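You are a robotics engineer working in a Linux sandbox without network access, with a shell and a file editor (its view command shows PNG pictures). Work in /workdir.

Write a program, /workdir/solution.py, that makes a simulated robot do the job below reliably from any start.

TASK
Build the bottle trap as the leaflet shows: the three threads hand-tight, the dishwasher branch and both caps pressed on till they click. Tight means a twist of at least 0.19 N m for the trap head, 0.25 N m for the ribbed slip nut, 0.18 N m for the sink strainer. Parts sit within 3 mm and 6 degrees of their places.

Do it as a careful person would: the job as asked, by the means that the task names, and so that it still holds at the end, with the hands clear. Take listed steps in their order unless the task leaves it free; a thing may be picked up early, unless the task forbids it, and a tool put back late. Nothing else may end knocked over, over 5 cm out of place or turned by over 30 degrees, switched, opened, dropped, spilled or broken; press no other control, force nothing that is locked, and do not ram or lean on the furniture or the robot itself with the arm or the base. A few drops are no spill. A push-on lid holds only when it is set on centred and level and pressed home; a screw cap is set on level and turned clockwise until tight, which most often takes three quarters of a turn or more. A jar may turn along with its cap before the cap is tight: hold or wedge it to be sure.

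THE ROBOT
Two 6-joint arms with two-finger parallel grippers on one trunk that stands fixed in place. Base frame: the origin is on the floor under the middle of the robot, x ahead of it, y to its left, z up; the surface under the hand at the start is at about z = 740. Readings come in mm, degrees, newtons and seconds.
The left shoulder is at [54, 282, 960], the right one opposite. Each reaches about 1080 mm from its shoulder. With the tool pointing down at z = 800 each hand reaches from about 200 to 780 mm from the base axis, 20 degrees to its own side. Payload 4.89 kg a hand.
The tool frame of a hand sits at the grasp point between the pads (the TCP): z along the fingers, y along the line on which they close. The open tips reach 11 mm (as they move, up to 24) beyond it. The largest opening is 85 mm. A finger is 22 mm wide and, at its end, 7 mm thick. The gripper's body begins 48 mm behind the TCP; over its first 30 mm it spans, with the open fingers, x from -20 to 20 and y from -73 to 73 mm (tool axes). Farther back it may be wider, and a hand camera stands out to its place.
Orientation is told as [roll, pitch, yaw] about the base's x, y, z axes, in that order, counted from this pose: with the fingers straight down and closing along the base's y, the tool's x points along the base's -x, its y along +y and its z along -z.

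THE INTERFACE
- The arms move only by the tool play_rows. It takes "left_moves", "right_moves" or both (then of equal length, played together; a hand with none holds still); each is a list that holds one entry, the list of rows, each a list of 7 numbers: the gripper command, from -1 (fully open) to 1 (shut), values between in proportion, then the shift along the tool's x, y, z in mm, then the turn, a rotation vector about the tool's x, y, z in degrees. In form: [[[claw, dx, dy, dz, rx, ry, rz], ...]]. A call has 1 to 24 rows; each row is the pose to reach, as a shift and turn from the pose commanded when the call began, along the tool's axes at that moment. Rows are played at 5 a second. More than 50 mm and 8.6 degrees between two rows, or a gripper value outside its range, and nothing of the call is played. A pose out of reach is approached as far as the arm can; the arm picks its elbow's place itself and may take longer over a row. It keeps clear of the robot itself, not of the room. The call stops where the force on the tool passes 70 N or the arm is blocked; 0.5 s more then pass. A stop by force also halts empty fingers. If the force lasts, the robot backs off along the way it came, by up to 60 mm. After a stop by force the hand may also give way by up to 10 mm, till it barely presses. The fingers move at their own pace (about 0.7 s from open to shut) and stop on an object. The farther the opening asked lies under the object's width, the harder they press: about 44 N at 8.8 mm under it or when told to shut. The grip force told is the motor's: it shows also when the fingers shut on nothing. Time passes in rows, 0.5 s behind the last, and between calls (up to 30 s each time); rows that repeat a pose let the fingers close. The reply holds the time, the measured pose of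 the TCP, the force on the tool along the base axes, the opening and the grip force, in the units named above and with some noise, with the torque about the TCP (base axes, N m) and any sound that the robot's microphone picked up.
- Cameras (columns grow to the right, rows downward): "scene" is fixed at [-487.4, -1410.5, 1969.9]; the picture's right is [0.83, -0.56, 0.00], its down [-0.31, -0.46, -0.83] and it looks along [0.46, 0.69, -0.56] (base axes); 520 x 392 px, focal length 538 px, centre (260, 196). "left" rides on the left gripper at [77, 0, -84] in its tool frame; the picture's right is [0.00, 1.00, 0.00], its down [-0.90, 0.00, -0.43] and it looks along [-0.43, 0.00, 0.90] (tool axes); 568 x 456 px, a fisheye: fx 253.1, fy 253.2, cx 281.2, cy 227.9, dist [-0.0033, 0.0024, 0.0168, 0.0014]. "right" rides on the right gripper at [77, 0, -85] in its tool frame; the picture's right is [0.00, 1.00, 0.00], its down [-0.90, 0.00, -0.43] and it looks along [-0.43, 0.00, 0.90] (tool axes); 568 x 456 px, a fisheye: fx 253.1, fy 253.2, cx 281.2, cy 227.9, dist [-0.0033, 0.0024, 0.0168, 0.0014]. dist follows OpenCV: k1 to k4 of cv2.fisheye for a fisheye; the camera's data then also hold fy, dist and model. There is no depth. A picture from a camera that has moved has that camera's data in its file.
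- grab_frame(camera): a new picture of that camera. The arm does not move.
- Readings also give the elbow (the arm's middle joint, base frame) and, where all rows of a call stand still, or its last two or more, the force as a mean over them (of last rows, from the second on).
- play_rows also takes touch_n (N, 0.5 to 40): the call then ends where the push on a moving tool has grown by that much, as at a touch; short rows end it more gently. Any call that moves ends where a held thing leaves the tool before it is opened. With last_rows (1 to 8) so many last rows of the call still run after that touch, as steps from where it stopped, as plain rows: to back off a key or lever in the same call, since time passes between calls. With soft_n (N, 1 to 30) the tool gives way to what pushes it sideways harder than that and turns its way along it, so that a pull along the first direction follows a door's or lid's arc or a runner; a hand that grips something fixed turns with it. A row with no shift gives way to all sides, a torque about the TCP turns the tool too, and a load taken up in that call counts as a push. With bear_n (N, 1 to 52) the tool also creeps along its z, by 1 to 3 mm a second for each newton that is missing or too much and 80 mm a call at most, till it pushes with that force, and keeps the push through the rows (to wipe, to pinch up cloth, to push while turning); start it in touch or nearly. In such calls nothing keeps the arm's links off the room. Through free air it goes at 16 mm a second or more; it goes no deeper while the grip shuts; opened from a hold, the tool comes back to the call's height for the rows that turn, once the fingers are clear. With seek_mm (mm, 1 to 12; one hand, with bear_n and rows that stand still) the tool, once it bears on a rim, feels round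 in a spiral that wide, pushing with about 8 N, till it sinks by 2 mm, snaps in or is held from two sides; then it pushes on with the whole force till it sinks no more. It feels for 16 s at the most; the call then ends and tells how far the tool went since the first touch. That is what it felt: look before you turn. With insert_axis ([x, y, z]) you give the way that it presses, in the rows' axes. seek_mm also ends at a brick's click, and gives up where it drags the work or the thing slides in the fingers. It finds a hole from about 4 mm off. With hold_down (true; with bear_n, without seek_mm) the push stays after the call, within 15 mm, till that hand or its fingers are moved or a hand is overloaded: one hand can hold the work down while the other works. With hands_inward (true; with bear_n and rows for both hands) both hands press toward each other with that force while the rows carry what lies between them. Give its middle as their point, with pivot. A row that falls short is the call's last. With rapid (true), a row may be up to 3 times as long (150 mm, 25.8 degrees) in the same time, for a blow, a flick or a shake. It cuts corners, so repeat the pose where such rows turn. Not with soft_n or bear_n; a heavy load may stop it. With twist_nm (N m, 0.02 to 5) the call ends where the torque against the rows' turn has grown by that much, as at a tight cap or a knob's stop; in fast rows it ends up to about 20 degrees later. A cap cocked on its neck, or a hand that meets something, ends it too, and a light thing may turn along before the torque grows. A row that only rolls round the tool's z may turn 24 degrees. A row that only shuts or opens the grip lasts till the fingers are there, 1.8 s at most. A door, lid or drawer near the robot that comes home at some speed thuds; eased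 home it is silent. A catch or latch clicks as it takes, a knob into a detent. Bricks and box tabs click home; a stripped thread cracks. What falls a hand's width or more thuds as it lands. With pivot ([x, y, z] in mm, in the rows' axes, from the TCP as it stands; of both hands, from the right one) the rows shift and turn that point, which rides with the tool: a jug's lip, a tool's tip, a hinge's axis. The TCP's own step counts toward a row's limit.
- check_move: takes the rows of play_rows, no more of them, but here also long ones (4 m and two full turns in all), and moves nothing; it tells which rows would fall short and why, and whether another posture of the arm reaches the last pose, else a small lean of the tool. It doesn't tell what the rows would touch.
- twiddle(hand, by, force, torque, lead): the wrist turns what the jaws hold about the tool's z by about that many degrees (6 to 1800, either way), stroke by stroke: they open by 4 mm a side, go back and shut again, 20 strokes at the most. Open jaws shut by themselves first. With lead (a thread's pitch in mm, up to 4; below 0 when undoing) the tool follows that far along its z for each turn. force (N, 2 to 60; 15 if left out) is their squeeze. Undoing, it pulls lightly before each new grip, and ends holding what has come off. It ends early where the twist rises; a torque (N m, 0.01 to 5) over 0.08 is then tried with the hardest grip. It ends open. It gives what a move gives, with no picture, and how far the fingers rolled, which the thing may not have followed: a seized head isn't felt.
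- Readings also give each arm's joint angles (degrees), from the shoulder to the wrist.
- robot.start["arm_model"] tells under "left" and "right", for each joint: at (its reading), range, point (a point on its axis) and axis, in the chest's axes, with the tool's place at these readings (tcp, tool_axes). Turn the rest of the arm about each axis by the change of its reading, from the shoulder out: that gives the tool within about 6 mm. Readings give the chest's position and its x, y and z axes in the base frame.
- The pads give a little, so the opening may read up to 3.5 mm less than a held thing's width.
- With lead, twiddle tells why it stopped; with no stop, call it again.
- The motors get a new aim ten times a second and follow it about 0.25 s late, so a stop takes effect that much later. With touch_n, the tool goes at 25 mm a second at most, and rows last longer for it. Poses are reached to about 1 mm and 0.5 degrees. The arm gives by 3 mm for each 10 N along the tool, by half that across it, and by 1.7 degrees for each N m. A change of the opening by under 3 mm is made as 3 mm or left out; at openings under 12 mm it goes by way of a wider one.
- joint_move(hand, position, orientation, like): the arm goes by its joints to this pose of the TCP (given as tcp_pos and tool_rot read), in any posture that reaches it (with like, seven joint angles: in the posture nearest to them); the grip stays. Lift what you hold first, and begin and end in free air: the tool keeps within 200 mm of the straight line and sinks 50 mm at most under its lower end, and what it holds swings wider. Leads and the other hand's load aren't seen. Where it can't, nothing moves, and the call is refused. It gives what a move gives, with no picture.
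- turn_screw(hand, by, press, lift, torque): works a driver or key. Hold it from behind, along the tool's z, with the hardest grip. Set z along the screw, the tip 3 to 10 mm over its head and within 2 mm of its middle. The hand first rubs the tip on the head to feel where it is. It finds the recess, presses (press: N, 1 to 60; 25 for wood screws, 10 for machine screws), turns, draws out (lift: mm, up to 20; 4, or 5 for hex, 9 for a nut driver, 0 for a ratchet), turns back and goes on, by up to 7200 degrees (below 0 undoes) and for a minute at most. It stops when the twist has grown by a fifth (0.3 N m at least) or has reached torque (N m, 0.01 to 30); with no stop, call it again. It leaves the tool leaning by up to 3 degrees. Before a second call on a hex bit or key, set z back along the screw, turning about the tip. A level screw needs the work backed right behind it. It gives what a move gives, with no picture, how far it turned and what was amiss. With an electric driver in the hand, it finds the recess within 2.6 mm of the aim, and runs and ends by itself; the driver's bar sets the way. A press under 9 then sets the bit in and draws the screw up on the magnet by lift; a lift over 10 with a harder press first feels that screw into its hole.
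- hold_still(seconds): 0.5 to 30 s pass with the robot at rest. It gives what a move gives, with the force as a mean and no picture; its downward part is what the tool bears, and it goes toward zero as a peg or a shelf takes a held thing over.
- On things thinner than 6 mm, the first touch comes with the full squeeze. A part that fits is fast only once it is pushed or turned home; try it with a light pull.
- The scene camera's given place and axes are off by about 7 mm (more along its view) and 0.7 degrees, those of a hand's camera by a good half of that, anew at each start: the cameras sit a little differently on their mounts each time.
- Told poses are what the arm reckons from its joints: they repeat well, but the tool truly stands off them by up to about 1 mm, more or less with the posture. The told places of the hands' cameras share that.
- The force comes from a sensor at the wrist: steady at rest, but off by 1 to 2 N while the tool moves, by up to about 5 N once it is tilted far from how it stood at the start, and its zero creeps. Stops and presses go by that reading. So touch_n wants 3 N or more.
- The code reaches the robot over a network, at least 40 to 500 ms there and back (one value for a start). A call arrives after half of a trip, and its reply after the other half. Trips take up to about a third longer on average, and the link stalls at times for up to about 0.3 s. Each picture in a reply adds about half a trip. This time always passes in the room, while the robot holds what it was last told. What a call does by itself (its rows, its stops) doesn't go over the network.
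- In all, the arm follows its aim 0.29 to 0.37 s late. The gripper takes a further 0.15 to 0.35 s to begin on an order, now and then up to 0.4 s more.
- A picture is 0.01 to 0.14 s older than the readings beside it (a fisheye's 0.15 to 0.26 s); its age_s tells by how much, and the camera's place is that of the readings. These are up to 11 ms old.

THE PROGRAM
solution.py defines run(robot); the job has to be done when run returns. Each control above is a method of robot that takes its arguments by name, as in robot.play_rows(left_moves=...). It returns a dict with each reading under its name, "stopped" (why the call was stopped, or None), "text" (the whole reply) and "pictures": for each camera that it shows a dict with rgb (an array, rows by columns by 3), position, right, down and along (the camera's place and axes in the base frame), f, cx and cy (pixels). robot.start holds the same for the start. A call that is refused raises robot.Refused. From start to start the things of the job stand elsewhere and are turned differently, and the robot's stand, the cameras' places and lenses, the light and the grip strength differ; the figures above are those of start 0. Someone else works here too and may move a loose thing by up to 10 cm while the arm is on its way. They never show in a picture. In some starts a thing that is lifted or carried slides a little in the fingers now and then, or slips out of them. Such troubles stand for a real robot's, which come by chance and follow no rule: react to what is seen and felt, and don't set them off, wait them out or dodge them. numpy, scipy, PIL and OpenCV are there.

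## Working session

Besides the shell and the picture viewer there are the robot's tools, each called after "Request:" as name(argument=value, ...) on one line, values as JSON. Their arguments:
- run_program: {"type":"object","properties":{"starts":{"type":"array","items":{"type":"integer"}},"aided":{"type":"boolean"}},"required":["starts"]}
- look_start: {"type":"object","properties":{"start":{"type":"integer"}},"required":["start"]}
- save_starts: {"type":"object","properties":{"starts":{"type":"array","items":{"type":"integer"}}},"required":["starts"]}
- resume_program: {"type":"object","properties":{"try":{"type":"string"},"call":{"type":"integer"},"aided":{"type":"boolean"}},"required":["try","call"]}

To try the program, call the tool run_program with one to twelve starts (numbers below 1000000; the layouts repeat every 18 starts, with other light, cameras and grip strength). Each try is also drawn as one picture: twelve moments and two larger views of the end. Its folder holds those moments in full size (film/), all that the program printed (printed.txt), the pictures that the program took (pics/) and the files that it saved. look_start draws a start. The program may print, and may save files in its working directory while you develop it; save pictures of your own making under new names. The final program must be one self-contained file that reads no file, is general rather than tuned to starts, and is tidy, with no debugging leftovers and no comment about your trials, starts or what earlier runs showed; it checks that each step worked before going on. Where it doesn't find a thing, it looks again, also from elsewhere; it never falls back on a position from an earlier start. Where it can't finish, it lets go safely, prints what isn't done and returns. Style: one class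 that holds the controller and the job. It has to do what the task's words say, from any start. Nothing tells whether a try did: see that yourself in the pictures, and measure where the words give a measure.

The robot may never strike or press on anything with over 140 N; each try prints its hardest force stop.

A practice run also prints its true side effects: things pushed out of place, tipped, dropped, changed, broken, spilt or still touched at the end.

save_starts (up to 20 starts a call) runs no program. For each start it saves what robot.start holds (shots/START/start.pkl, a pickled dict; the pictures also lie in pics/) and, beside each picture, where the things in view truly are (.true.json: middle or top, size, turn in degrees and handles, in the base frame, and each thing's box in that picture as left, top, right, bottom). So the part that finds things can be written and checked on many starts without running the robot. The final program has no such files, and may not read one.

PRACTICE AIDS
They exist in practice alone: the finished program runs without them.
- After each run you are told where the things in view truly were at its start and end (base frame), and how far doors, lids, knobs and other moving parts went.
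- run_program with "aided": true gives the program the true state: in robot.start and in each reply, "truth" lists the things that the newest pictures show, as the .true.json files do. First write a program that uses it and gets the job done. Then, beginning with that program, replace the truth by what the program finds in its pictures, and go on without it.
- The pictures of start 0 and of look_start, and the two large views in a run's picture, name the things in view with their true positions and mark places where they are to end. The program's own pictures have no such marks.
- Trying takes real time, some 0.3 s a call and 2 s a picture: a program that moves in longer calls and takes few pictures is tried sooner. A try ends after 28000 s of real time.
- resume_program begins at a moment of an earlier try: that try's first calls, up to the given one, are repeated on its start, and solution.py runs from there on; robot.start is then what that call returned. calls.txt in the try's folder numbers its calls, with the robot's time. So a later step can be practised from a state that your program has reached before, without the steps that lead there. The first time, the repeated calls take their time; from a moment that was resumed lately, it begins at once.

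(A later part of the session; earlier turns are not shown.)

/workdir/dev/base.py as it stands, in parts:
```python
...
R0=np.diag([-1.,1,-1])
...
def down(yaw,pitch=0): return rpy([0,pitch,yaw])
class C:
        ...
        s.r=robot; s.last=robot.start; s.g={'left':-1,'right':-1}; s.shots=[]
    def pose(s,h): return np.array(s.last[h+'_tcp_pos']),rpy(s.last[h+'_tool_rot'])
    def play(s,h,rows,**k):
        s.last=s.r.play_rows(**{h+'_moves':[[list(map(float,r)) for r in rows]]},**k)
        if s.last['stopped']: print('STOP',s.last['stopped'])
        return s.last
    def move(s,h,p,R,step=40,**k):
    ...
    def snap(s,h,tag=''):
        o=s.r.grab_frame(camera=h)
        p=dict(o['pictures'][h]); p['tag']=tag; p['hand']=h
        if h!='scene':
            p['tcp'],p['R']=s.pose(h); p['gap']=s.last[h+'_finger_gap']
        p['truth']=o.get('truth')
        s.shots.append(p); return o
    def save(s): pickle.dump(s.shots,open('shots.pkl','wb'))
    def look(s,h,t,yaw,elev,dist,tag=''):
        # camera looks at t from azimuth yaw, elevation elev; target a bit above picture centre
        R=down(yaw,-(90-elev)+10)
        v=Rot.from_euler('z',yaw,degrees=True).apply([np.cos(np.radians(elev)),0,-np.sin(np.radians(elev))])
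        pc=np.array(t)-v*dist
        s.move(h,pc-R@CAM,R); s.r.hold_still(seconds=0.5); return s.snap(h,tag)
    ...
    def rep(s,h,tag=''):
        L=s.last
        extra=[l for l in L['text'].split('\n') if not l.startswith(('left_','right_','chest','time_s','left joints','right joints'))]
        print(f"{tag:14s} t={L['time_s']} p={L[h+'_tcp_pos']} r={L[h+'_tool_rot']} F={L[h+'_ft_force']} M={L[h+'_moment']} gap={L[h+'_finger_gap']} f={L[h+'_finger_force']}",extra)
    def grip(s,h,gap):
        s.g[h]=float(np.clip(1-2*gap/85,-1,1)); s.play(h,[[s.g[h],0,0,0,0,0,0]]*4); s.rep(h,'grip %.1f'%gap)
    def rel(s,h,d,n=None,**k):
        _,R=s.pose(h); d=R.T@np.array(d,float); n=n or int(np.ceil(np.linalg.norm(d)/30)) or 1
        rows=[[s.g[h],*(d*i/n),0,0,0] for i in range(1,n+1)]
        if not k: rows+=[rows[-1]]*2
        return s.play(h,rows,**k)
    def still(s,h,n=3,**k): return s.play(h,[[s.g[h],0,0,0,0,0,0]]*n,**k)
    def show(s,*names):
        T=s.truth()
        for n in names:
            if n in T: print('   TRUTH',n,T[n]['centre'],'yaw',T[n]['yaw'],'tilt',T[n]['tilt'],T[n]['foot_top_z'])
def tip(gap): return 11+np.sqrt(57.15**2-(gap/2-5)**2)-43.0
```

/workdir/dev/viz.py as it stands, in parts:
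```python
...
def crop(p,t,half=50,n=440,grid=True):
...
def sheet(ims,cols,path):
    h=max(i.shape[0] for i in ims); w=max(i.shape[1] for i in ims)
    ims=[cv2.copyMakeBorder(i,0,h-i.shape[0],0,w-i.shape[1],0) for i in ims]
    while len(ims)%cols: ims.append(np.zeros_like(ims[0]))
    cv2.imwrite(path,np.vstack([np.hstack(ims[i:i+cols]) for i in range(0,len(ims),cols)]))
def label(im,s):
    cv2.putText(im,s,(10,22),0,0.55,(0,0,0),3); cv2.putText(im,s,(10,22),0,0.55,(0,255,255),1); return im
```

View /tmp/a.png

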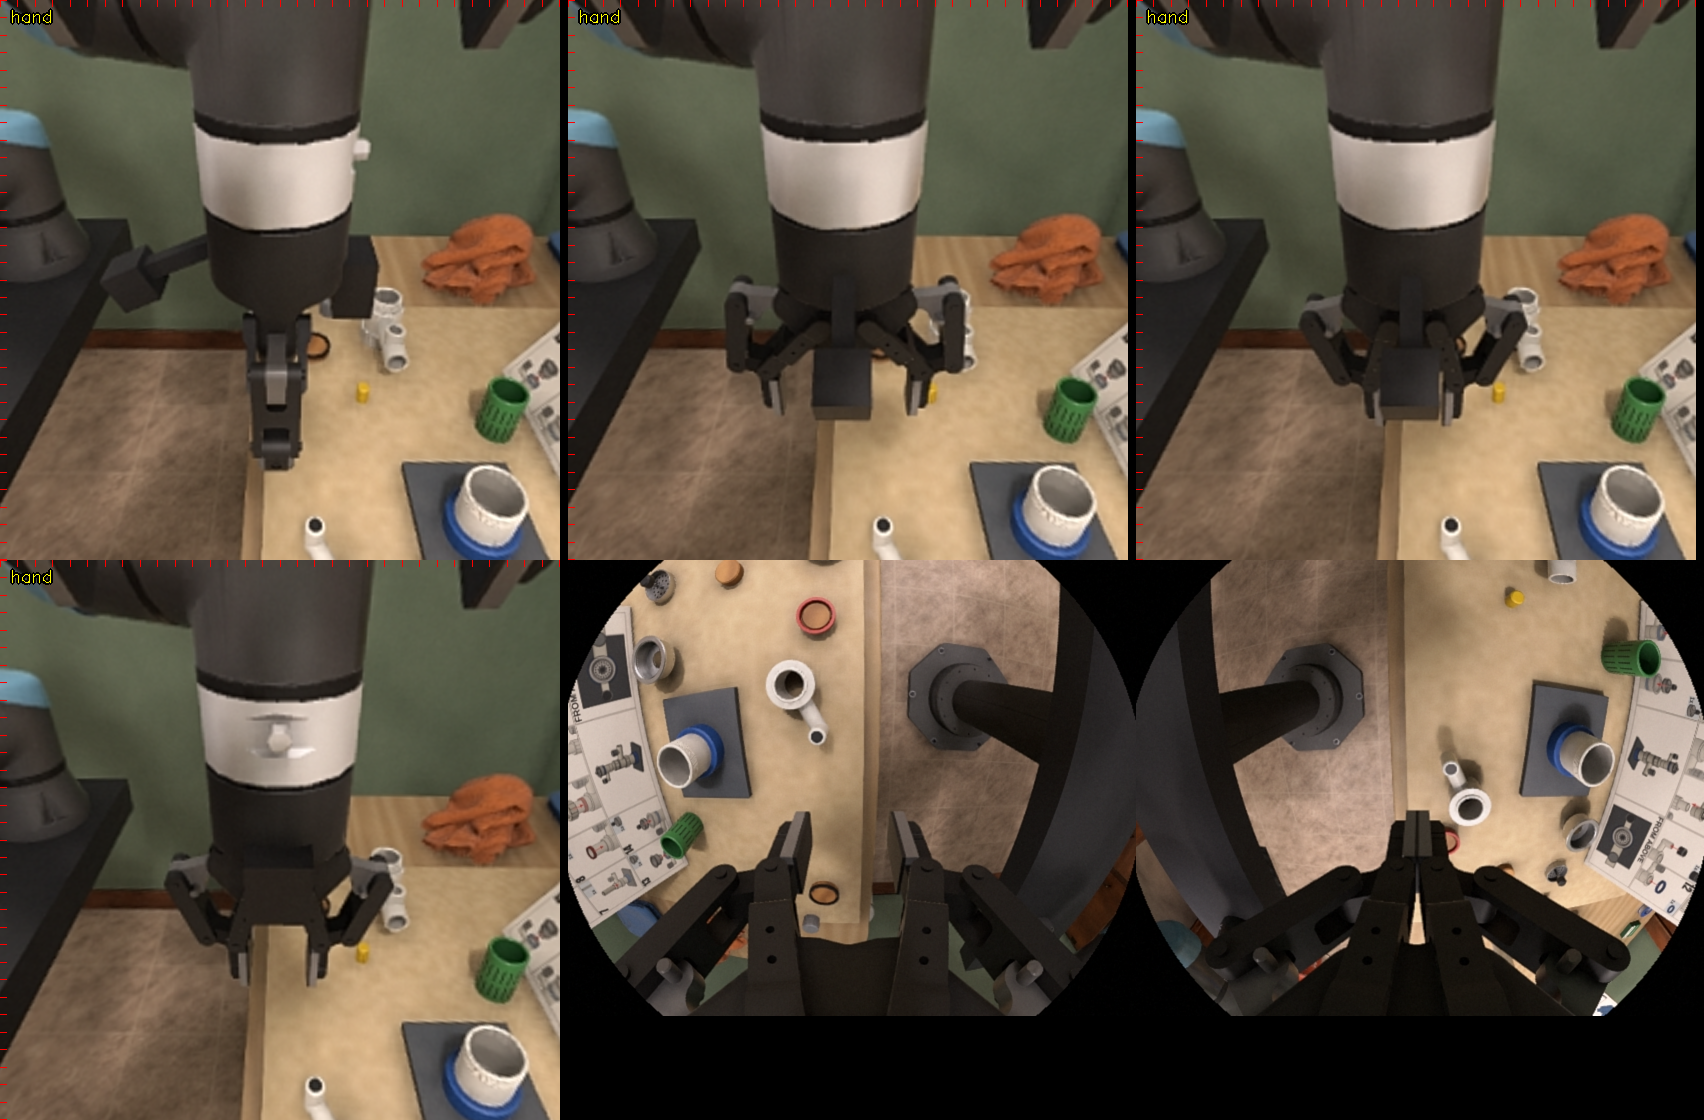

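```bash
cd /workdir; cat >> dev/base.py <<'E'
def fine(s,h,p,R,tol=0.3):
    s.move(h,p,R)
    for i in range(3):
        q,Q=s.pose(h); e=np.linalg.norm(q-p); a=np.linalg.norm(Rot.from_matrix(Q.T@R).as_rotvec(degrees=True))
        if e<tol and a<0.3: break
        s.move(h,p,R)
    q,Q=s.pose(h); print('   fine',i,np.round(q-p,1),np.round(Rot.from_matrix(Q@R.T).as_rotvec(degrees=True),1))
C.fine=fine
def pick(s,h,xy,ztip,w,yaw,squeeze=3,up=60,opening=None):
    z=ztip+tip(w)-0.3
    s.move(h,[*xy,z+70],down(yaw)); s.grip(h,opening or min(85,w+16))
    s.fine(h,np.array([*xy,z]),down(yaw)); s.grip(h,w-squeeze)
    s.rel(h,[0,0,up]); s.rep(h,'lifted'); return z
C.pick=pick
def turn(s,h,deg,n=None,**k):
    n=n or int(np.ceil(abs(deg)/8)); return s.play(h,[[s.g[h],0,0,0,0,0,deg*i/n] for i in range(1,n+1)],**k)
C.turn=turn
E
cat > solution.py <<'E'
import sys; sys.path.insert(0,'/workdir/dev')
from base import *
def run(robot):
    c=C(robot); h='left'
    T=c.T={t['name']:t for t in robot.start['truth']}
    S=np.array(T['trap bowl stand']['centre'])[:2]
    c.look('right',[*S,850],60,20,190,'side')
    def side(): c.snap('right','side')
    # cup
    c.move(h,[650,122,950],down(0))
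    z=c.pick(h,T['catch cup']['centre'][:2],818-10,42,90,up=100); c.snap(h,'held')
    c.fine(h,np.array([*S,z+85]),down(0)); c.snap(h,'held'); side()
    c.rel(h,[0,0,-85],n=20,touch_n=4); c.rep(h,'cup in'); side()
    c.grip(h,60); c.rel(h,[0,0,60]); c.show('catch cup'); side()
    # seal
    z=c.pick(h,T['bowl seal']['centre'][:2],760.5,50,0,squeeze=2,up=100); c.snap(h,'held')
    c.fine(h,np.array([*S,z+85]),down(0)); c.snap(h,'held'); side()
    c.rel(h,[0,0,-25],n=20,touch_n=4); c.rep(h,'seal on'); side()
    c.grip(h,65); c.rel(h,[0,0,60]); c.show('bowl seal'); side()
    # head
    c.show('trap head','vent float')
    t=np.array(c.T['trap head']['centre'][:2])+[0,31.5]
    c.move(h,[*t,920],down(90))
    z=c.pick(h,t,826-32,48,90,squeeze=9,up=110); c.snap(h,'held')
    c.fine(h,np.array([*S,z+95]),down(90)); c.snap(h,'held'); side()
    c.rel(h,[0,0,-45],n=20,touch_n=5); c.rep(h,'head on'); side(); print('head base z',c.pose(h)[0][2]-z+752)
    c.still(h,4,bear_n=10); c.rep(h,'bear'); c.show('trap head','trap bowl stand')
    for i in range(8):
        o=c.turn(h,30,bear_n=10,twist_nm=0.15); c.rep(h,'turn')
        if o['stopped']: break
    side(); c.show('trap head','trap bowl stand','bowl seal')
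    c.save()
E
cat > dev/show.py <<'E'
import sys,glob; sys.path.insert(0,'/workdir/dev')
from viz import *
d=sorted(glob.glob('/workdir/runs/'+sys.argv[1]+'*'))[-1]
S=pickle.load(open(d+'/shots.pkl','rb'))
ims=[]
for p in S:
    if p['tag']=='side': ims.append(label(crop(p,p['position']+190*(Rv:=np.cos(np.radians(-15))*np.array(p['along'])+np.sin(np.radians(-15))*np.array(p['down'])),70,360)[0],p['tag']))
    else: ims.append(label(crop(p,p['tcp']+p['R']@[0,0,30],60,360)[0],p['tag']))
sheet(ims,5,'/tmp/a.png')
E
```

```text
(no output)
```

Request:
run_program(starts=[14], aided=true)

```text
start 14: the program ran to its end; ended at 114 s after 77 calls; force stops 0; side effects: trap head is still touched; picture: runs/005_start14/film.png
truly, at the start (base frame, mm): catch cup middle [699.0, 122.0, 785.0], turned 156.0 degrees; bowl seal middle [495.0, 250.0, 763.0], turned -90.0 degrees; vent float middle [552.0, 164.0, 764.0], turned 35.0 degrees; dip tube middle [606.0, -375.0, 822.0], turned 21.0 degrees; slip washer middle [485.0, -140.0, 764.0], turned -90.0 degrees; strainer gasket middle [585.0, -300.0, 763.0], turned -90.0 degrees; strainer insert middle [685.0, -220.0, 770.0], turned -90.0 degrees; trap head middle [595.0, 248.0, 789.0], turned -90.0 degrees; vent cap middle [526.0, 337.0, 765.0], turned -159.0 degrees; ribbed slip nut middle [477.0, -234.0, 763.0], turned 79.0 degrees; dishwasher branch middle [498.0, -49.0, 779.0], turned -63.0 degrees; spigot cap middle [676.0, -377.0, 750.0], turned 52.0 degrees; sink strainer middle [683.0, -121.0, 772.0], turned 95.0 degrees; trap bowl stand middle [635.0, 0.0, 791.0], turned -90.0 degrees; trap parts board middle [690.0, 0.0, 761.0], turned -90.0 degrees; yellow dish towel middle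 [820.0, -491.0, 769.0], its own corners [[933.0, -545.0, 746.0], [835.0, -499.0, 741.0], [741.0, -443.0, 741.0], [850.0, -430.0, 741.0]], 16% lying open
truly, at the end (base frame, mm): bowl seal middle [495.0, 249.0, 763.0], turned -90.0 degrees; vent float middle [552.0, 164.0, 764.0], turned 35.0 degrees; dip tube middle [606.0, -375.0, 822.0], turned 21.0 degrees; slip washer middle [485.0, -140.0, 764.0], turned -90.0 degrees; strainer gasket middle [585.0, -300.0, 763.0], turned -90.0 degrees; strainer insert middle [685.0, -220.0, 770.0], turned -90.0 degrees; trap head middle [662.0, 16.0, 862.0], turned 31.0 degrees; vent cap middle [526.0, 337.0, 765.0], turned -159.0 degrees; ribbed slip nut middle [477.0, -234.0, 763.0], turned 79.0 degrees; dishwasher branch middle [498.0, -49.0, 779.0], turned -63.0 degrees; spigot cap middle [676.0, -377.0, 750.0], turned 52.0 degrees; sink strainer middle [683.0, -121.0, 772.0], turned 95.0 degrees; trap bowl stand middle [635.0, 0.0, 791.0], turned -90.0 degrees; trap parts board middle [690.0, 0.0, 761.0], turned -90.0 degrees; leaflet middle [839.0, 0.0, 885.0], turned -90.0 degrees
t float [552.0, 164.0, 764.0] yaw 35.0 tilt 0 [752.0, 776.0]
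grip 64.0      t=77.1 p=[595.6, 280.0, 885.6] r=[0.2, -0.2, 90.4] F=[-0.2, -0.3, -0.3] M=[0.05, -0.04, 0.0] gap=64.8 f=0.0 []
   fine 2 [-0.4 -0.9  0.4] [0.2 0.4 0.2]
grip 39.0      t=85.1 p=[594.7, 278.7, 816.2] r=[0.4, -0.2, 90.2] F=[-0.2, 0.3, 0.2] M=[-0.01, -0.04, 0.01] gap=50.8 f=42.8 []
lifted         t=87.1 p=[594.3, 279.9, 925.7] r=[0.4, 0.2, 90.2] F=[-0.2, -0.1, -1.8] M=[0.03, -0.02, 0.0] gap=50.8 f=42.8 []
   fine 2 [0.2 0.4 0. ] [-0.4 -0.1 -0.2]
STOP stopped in row 11 (left hand): the force on the tool changed by as much as was asked; the commanded pose now lies on the row's line, as far along as the tool got
head on        t=98.2 p=[635.8, -0.6, 890.4] r=[0.2, 0.3, 89.8] F=[3.2, -5.0, -2.1] M=[0.08, 0.21, -0.01] gap=50.8 f=42.0 ["stopped in row 11 (left hand): the force on the tool changed by as much as was asked; the commanded pose now lies on the row's line, as far along as the tool got"]
head base z 826.8008116944234
bear           t=100.1 p=[635.8, -0.5, 890.3] r=[0.2, 0.4, 89.8] F=[1.1, -3.4, 8.0] M=[0.06, 0.28, 0.01] gap=50.8 f=42.5 []
   TRUTH trap head [635.0, -31.0, 863.0] yaw -90.0 tilt 0 [826.0, 900.0]
   TRUTH trap bowl stand [635.0, 0.0, 791.0] yaw -90.0 tilt 0 [752.0, 830.0]
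turn           t=102.0 p=[635.1, -0.6, 890.1] r=[0.1, 0.4, 60.1] F=[1.0, -3.5, 8.2] M=[0.22, 0.36, 0.04] gap=50.8 f=42.9 []
turn           t=103.6 p=[634.6, -0.2, 890.0] r=[0.1, 0.3, 30.1] F=[-1.7, -2.2, 8.4] M=[0.26, 0.3, 0.04] gap=50.8 f=42.3 []
turn           t=105.2 p=[634.4, 0.6, 889.7] r=[0.1, 0.0, 0.2] F=[-4.1, 1.8, 9.1] M=[0.42, 0.15, 0.06] gap=50.8 f=42.9 []
turn           t=106.8 p=[634.4, 1.2, 889.5] r=[0.1, -0.1, -29.9] F=[-4.9, 2.4, 8.3] M=[0.29, -0.13, 0.05] gap=50.8 f=42.6 []
turn           t=108.5 p=[634.8, 1.7, 889.3] r=[0.1, -0.1, -59.8] F=[-1.1, 3.0, 8.1] M=[0.28, -0.06, 0.03] gap=50.8 f=43.3 []
turn           t=110.1 p=[635.6, 1.9, 889.2] r=[0.1, -0.1, -89.8] F=[-0.4, 3.0, 8.2] M=[0.06, 0.12, 0.04] gap=50.8 f=42.8 []
turn           t=111.7 p=[636.3, 1.6, 889.2] r=[0.1, -0.1, -119.7] F=[2.3, 1.3, 7.9] M=[0.04, 0.11, 0.05] gap=50.8 f=43.0 []
turn           t=113.2 p=[636.8, 1.1, 889.0] r=[0.1, -0.1, -149.7] F=[1.8, 1.4, 10.5] M=[0.04, 0.11, 0.04] gap=50.8 f=42.8 []
   TRUTH trap head [662.0, 16.0, 862.0] yaw 31.0 tilt 0 [825.0, 899.0]
   TRUTH trap bowl stand [635.0, 0.0, 791.0] yaw -90.0 tilt 0 [752.0, 830.0]
   TRUTH bowl seal [495.0, 249.0, 763.0] yaw -90.0 tilt 0 [760.0, 766.0]
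```

```bash
cd /workdir; grep -v ^STOP runs/005*/printed.txt | cut -c1-250; python3 dev/show.py 005
```

```text
grip 58.0      t=12.6 p=[698.9, 122.6, 900.6] r=[0.2, 0.0, 89.9] F=[0.0, 0.1, -0.4] M=[-0.02, 0.0, 0.01] gap=58.3 f=0.0 []
   fine 2 [-0.3  0.7  0.4] [-0.2 -0.2 -0.1]
grip 39.0      t=20.4 p=[698.6, 122.6, 831.3] r=[-0.3, 0.2, 89.9] F=[-0.2, -0.3, 2.1] M=[0.06, 0.0, -0.01] gap=41.6 f=21.0 []
lifted         t=22.4 p=[699.8, 122.0, 930.8] r=[-0.2, 0.2, 89.9] F=[0.3, 0.0, -0.7] M=[-0.02, 0.05, -0.01] gap=41.6 f=20.4 []
   fine 2 [ 0.3 -0.4 -0.2] [-0.4  0.2  0.2]
cup in         t=35.2 p=[635.8, 0.2, 853.4] r=[-0.4, 0.1, 0.2] F=[0.5, -0.1, 0.9] M=[-0.01, 0.05, 0.0] gap=41.6 f=20.6 ["stopped in row 17 (left hand): the force on the tool changed by as much as was asked; the commanded pose now lies on the row's li
grip 60.0      t=37.5 p=[635.8, 0.3, 853.3] r=[-0.4, 0.2, 0.2] F=[0.3, 0.1, 0.0] M=[-0.01, 0.05, 0.0] gap=60.8 f=0.2 []
   TRUTH catch cup [635.0, 0.0, 807.0] yaw 67.0 tilt 0 [774.0, 840.0]
grip 66.0      t=44.6 p=[494.8, 250.0, 852.7] r=[0.1, -0.2, 0.2] F=[0.3, -0.3, -0.2] M=[0.04, 0.05, 0.0] gap=66.8 f=0.1 []
   fine 2 [-0.6 -0.4 -0.1] [-0.1 -0.3 -0.3]
grip 48.0      t=52.4 p=[494.4, 249.6, 781.6] r=[-0.1, -0.3, -0.3] F=[0.2, -0.4, -0.4] M=[0.05, 0.04, 0.01] gap=50.0 f=8.0 []
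lifted         t=53.7 p=[494.8, 249.9, 857.7] r=[-0.1, -0.4, -0.3] F=[-0.2, 0.2, -0.1] M=[-0.03, -0.03, -0.02] gap=47.5 f=0.1 ['stopped in row 4 (left hand): the held thing left the tool; the commanded pose is now the measured one']
   fine 2 [ 0.6  0.1 -0. ] [ 0.2 -0.2  0.1]
seal on        t=65.6 p=[635.4, 0.2, 850.4] r=[0.2, -0.2, 0.1] F=[0.1, -0.2, 0.5] M=[0.02, 0.02, 0.01] gap=48.1 f=0.6 ["stopped in row 16 (left hand): the force on the tool changed by as much as was asked; the commanded pose now lies on the row's lin
grip 65.0      t=67.9 p=[635.4, 0.2, 850.4] r=[0.2, -0.2, 0.1] F=[0.3, -0.3, -0.4] M=[0.03, 0.05, 0.01] gap=64.8 f=0.1 []
   TRUTH bowl seal [495.0, 249.0, 763.0] yaw -90.0 tilt 0 [760.0, 766.0]
   TRUTH trap head [595.0, 248.0, 789.0] yaw -90.0 tilt 0 [752.0, 826.0]
   TRUTH vent float [552.0, 164.0, 764.0] yaw 35.0 tilt 0 [752.0, 776.0]
grip 64.0      t=77.1 p=[595.6, 280.0, 885.6] r=[0.2, -0.2, 90.4] F=[-0.2, -0.3, -0.3] M=[0.05, -0.04, 0.0] gap=64.8 f=0.0 []
   fine 2 [-0.4 -0.9  0.4] [0.2 0.4 0.2]
grip 39.0      t=85.1 p=[594.7, 278.7, 816.2] r=[0.4, -0.2, 90.2] F=[-0.2, 0.3, 0.2] M=[-0.01, -0.04, 0.01] gap=50.8 f=42.8 []
lifted         t=87.1 p=[594.3, 279.9, 925.7] r=[0.4, 0.2, 90.2] F=[-0.2, -0.1, -1.8] M=[0.03, -0.02, 0.0] gap=50.8 f=42.8 []
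   fine 2 [0.2 0.4 0. ] [-0.4 -0.1 -0.2]
head on        t=98.2 p=[635.8, -0.6, 890.4] r=[0.2, 0.3, 89.8] F=[3.2, -5.0, -2.1] M=[0.08, 0.21, -0.01] gap=50.8 f=42.0 ["stopped in row 11 (left hand): the force on the tool changed by as much as was asked; the commanded pose now lies on the row's
head base z 826.8008116944234
bear           t=100.1 p=[635.8, -0.5, 890.3] r=[0.2, 0.4, 89.8] F=[1.1, -3.4, 8.0] M=[0.06, 0.28, 0.01] gap=50.8 f=42.5 []
   TRUTH trap head [635.0, -31.0, 863.0] yaw -90.0 tilt 0 [826.0, 900.0]
   TRUTH trap bowl stand [635.0, 0.0, 791.0] yaw -90.0 tilt 0 [752.0, 830.0]
turn           t=102.0 p=[635.1, -0.6, 890.1] r=[0.1, 0.4, 60.1] F=[1.0, -3.5, 8.2] M=[0.22, 0.36, 0.04] gap=50.8 f=42.9 []
turn           t=103.6 p=[634.6, -0.2, 890.0] r=[0.1, 0.3, 30.1] F=[-1.7, -2.2, 8.4] M=[0.26, 0.3, 0.04] gap=50.8 f=42.3 []
turn           t=105.2 p=[634.4, 0.6, 889.7] r=[0.1, 0.0, 0.2] F=[-4.1, 1.8, 9.1] M=[0.42, 0.15, 0.06] gap=50.8 f=42.9 []
turn           t=106.8 p=[634.4, 1.2, 889.5] r=[0.1, -0.1, -29.9] F=[-4.9, 2.4, 8.3] M=[0.29, -0.13, 0.05] gap=50.8 f=42.6 []
turn           t=108.5 p=[634.8, 1.7, 889.3] r=[0.1, -0.1, -59.8] F=[-1.1, 3.0, 8.1] M=[0.28, -0.06, 0.03] gap=50.8 f=43.3 []
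turn           t=110.1 p=[635.6, 1.9, 889.2] r=[0.1, -0.1, -89.8] F=[-0.4, 3.0, 8.2] M=[0.06, 0.12, 0.04] gap=50.8 f=42.8 []
turn           t=111.7 p=[636.3, 1.6, 889.2] r=[0.1, -0.1, -119.7] F=[2.3, 1.3, 7.9] M=[0.04, 0.11, 0.05] gap=50.8 f=43.0 []
turn           t=113.2 p=[636.8, 1.1, 889.0] r=[0.1, -0.1, -149.7] F=[1.8, 1.4, 10.5] M=[0.04, 0.11, 0.04] gap=50.8 f=42.8 []
   TRUTH trap head [662.0, 16.0, 862.0] yaw 31.0 tilt 0 [825.0, 899.0]
   TRUTH trap bowl stand [635.0, 0.0, 791.0] yaw -90.0 tilt 0 [752.0, 830.0]
   TRUTH bowl seal [495.0, 249.0, 763.0] yaw -90.0 tilt 0 [760.0, 766.0]
```

View /tmp/a.png

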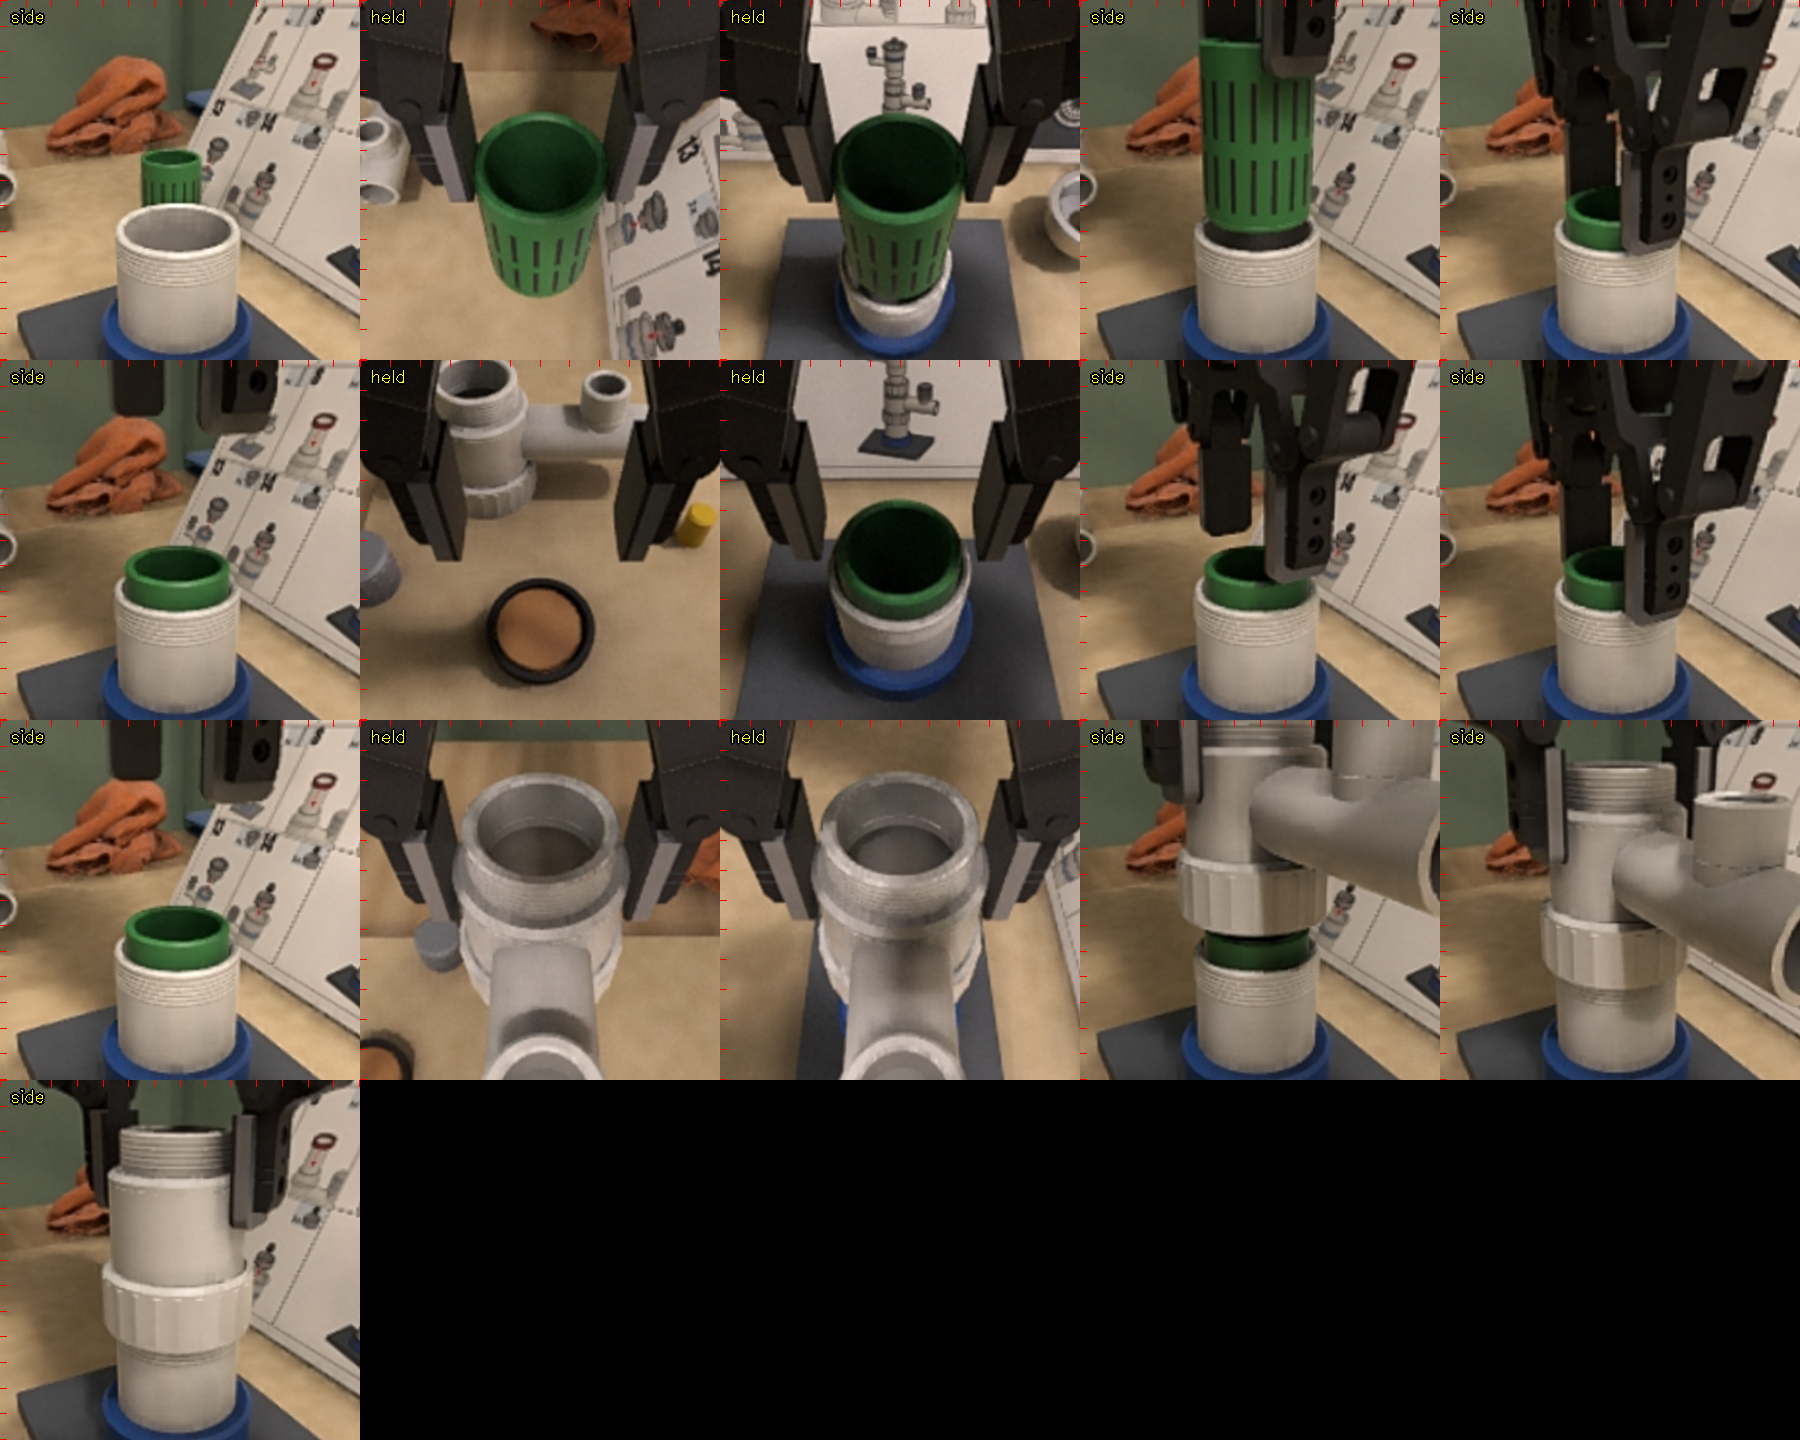

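```bash
cd /workdir; cat >> dev/base.py <<'E'
def startno(): return int(os.getcwd().split('start')[-1].split('_')[0])
def fine(s,h,p,R,tol=0.3): s.move(h,p,R)
C.fine=fine
def screw(s,h,yaw0,yaw1,tw,bear=10,gap=None,w=None,maxs=4,step=45):
    # turn clockwise from yaw0 to yaw1, regrip by 180
    pass
E
cat > solution.py <<'E'
import sys,time; sys.path.insert(0,'/workdir/dev')
from base import *
def postest(c):
    h='left'
    c.move(h,[600,60,930],down(0)); p0,R=c.pose(h)
    cmd=np.zeros(3)
    for d,n in [([0,0,0],2),([.5,0,0],1),([.5,0,0],1),([.5,0,0],1),([.5,0,0],1),([-.5,0,0],1),([-.5,0,0],1),([-.5,0,0],1),([-.5,0,0],1),([0,.5,0],1),([0,.5,0],1),([0,-.5,0],1),([0,-.5,0],1),([0,0,10],2),([0,0,10],2),([0,0,-10],2),([0,0,-10],2),([10,0,0],2),([-10,0,0],2),([10,0,0],2),([-10,0,0],2),([0,0,10],2),([0,0,-10],2),([0.1,0,0],1),([0.1,0,0],1),([0.2,0,0],1),([0,0,1],1),([0,0,1],1),([0,0,2],1),([0,0,4],1)]:
        d=np.array(d,float); cmd+=d
        c.play(h,[[-1,*(d*(i+1)/n),0,0,0] for i in range(n)]); q,Q=c.pose(h); t=c.last['time_s']
        c.still(h,2); q2,Q2=c.pose(h)
        print(d,t,np.round(R0.T@(q-p0)-cmd,1),np.round(R0.T@(q2-p0)-cmd,1),c.last[h+'_tool_rot'],c.last[h+'_joint angles'])
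    print(c.last.keys())
def run(robot):
    c=C(robot); h='left'; t0=time.time()
    T=c.T={t['name']:t for t in robot.start['truth']}
    S=np.array(T['trap bowl stand']['centre'])[:2]
    if startno()==14: postest(c); print('real',time.time()-t0); return
    c.move(h,[650,122,950],down(0))
    z=c.pick(h,T['catch cup']['centre'][:2],818-9,42,90,up=100)
    c.fine(h,np.array([*S,z+85]),down(0))
    c.rel(h,[0,0,-85],n=20,touch_n=4); c.rep(h,'cup in')
    c.grip(h,60); c.rel(h,[0,0,60])
    z=c.pick(h,T['bowl seal']['centre'][:2],760.5,50,0,squeeze=5 if startno()==32 else 9,up=100); c.snap(h,'held')
    c.fine(h,np.array([*S,z+85]),down(0))
    c.rel(h,[0,0,-25],n=20,touch_n=4); c.rep(h,'seal on')
    c.grip(h,65); c.rel(h,[0,0,60]); c.show('bowl seal'); c.snap(h,'held')
    t=np.array(c.T['trap head']['centre'][:2])+[0,31.5]
    c.move(h,[*t,920],down(90))
    z=c.pick(h,t,826-32,50,90,squeeze=10,up=110)
    y0={32:90,50:150}[startno()]
    c.fine(h,np.array([*S,z+95]),down(y0))
    c.rel(h,[0,0,-45],n=20,touch_n=5); c.rep(h,'head on'); print('head base z',c.pose(h)[0][2]-z+752)
    c.still(h,4,bear_n=10); c.rep(h,'bear')
    tot=0
    for i in range(24):
        if c.last[h+'_tool_rot'][2]<-115:
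            c.grip(h,70); c.rel(h,[0,0,30]); c.turn(h,-180); c.rel(h,[0,0,-30]); c.grip(h,40)
        o=c.turn(h,30,bear_n=10,twist_nm=0.15); c.rep(h,'turn %d'%(30*i+30))
        if o['stopped']: break
    c.still(h); c.rep(h); c.show('trap head','trap bowl stand','bowl seal')
    for i in range(10):
        o=c.turn(h,3); c.still(h); c.rep(h,'more')
        if c.last[h+'_moment'][2]>0.45: break
    c.grip(h,70); c.show('trap head','trap bowl stand','bowl seal')
    c.save(); print('real',time.time()-t0)
E
```

```text
(no output)
```

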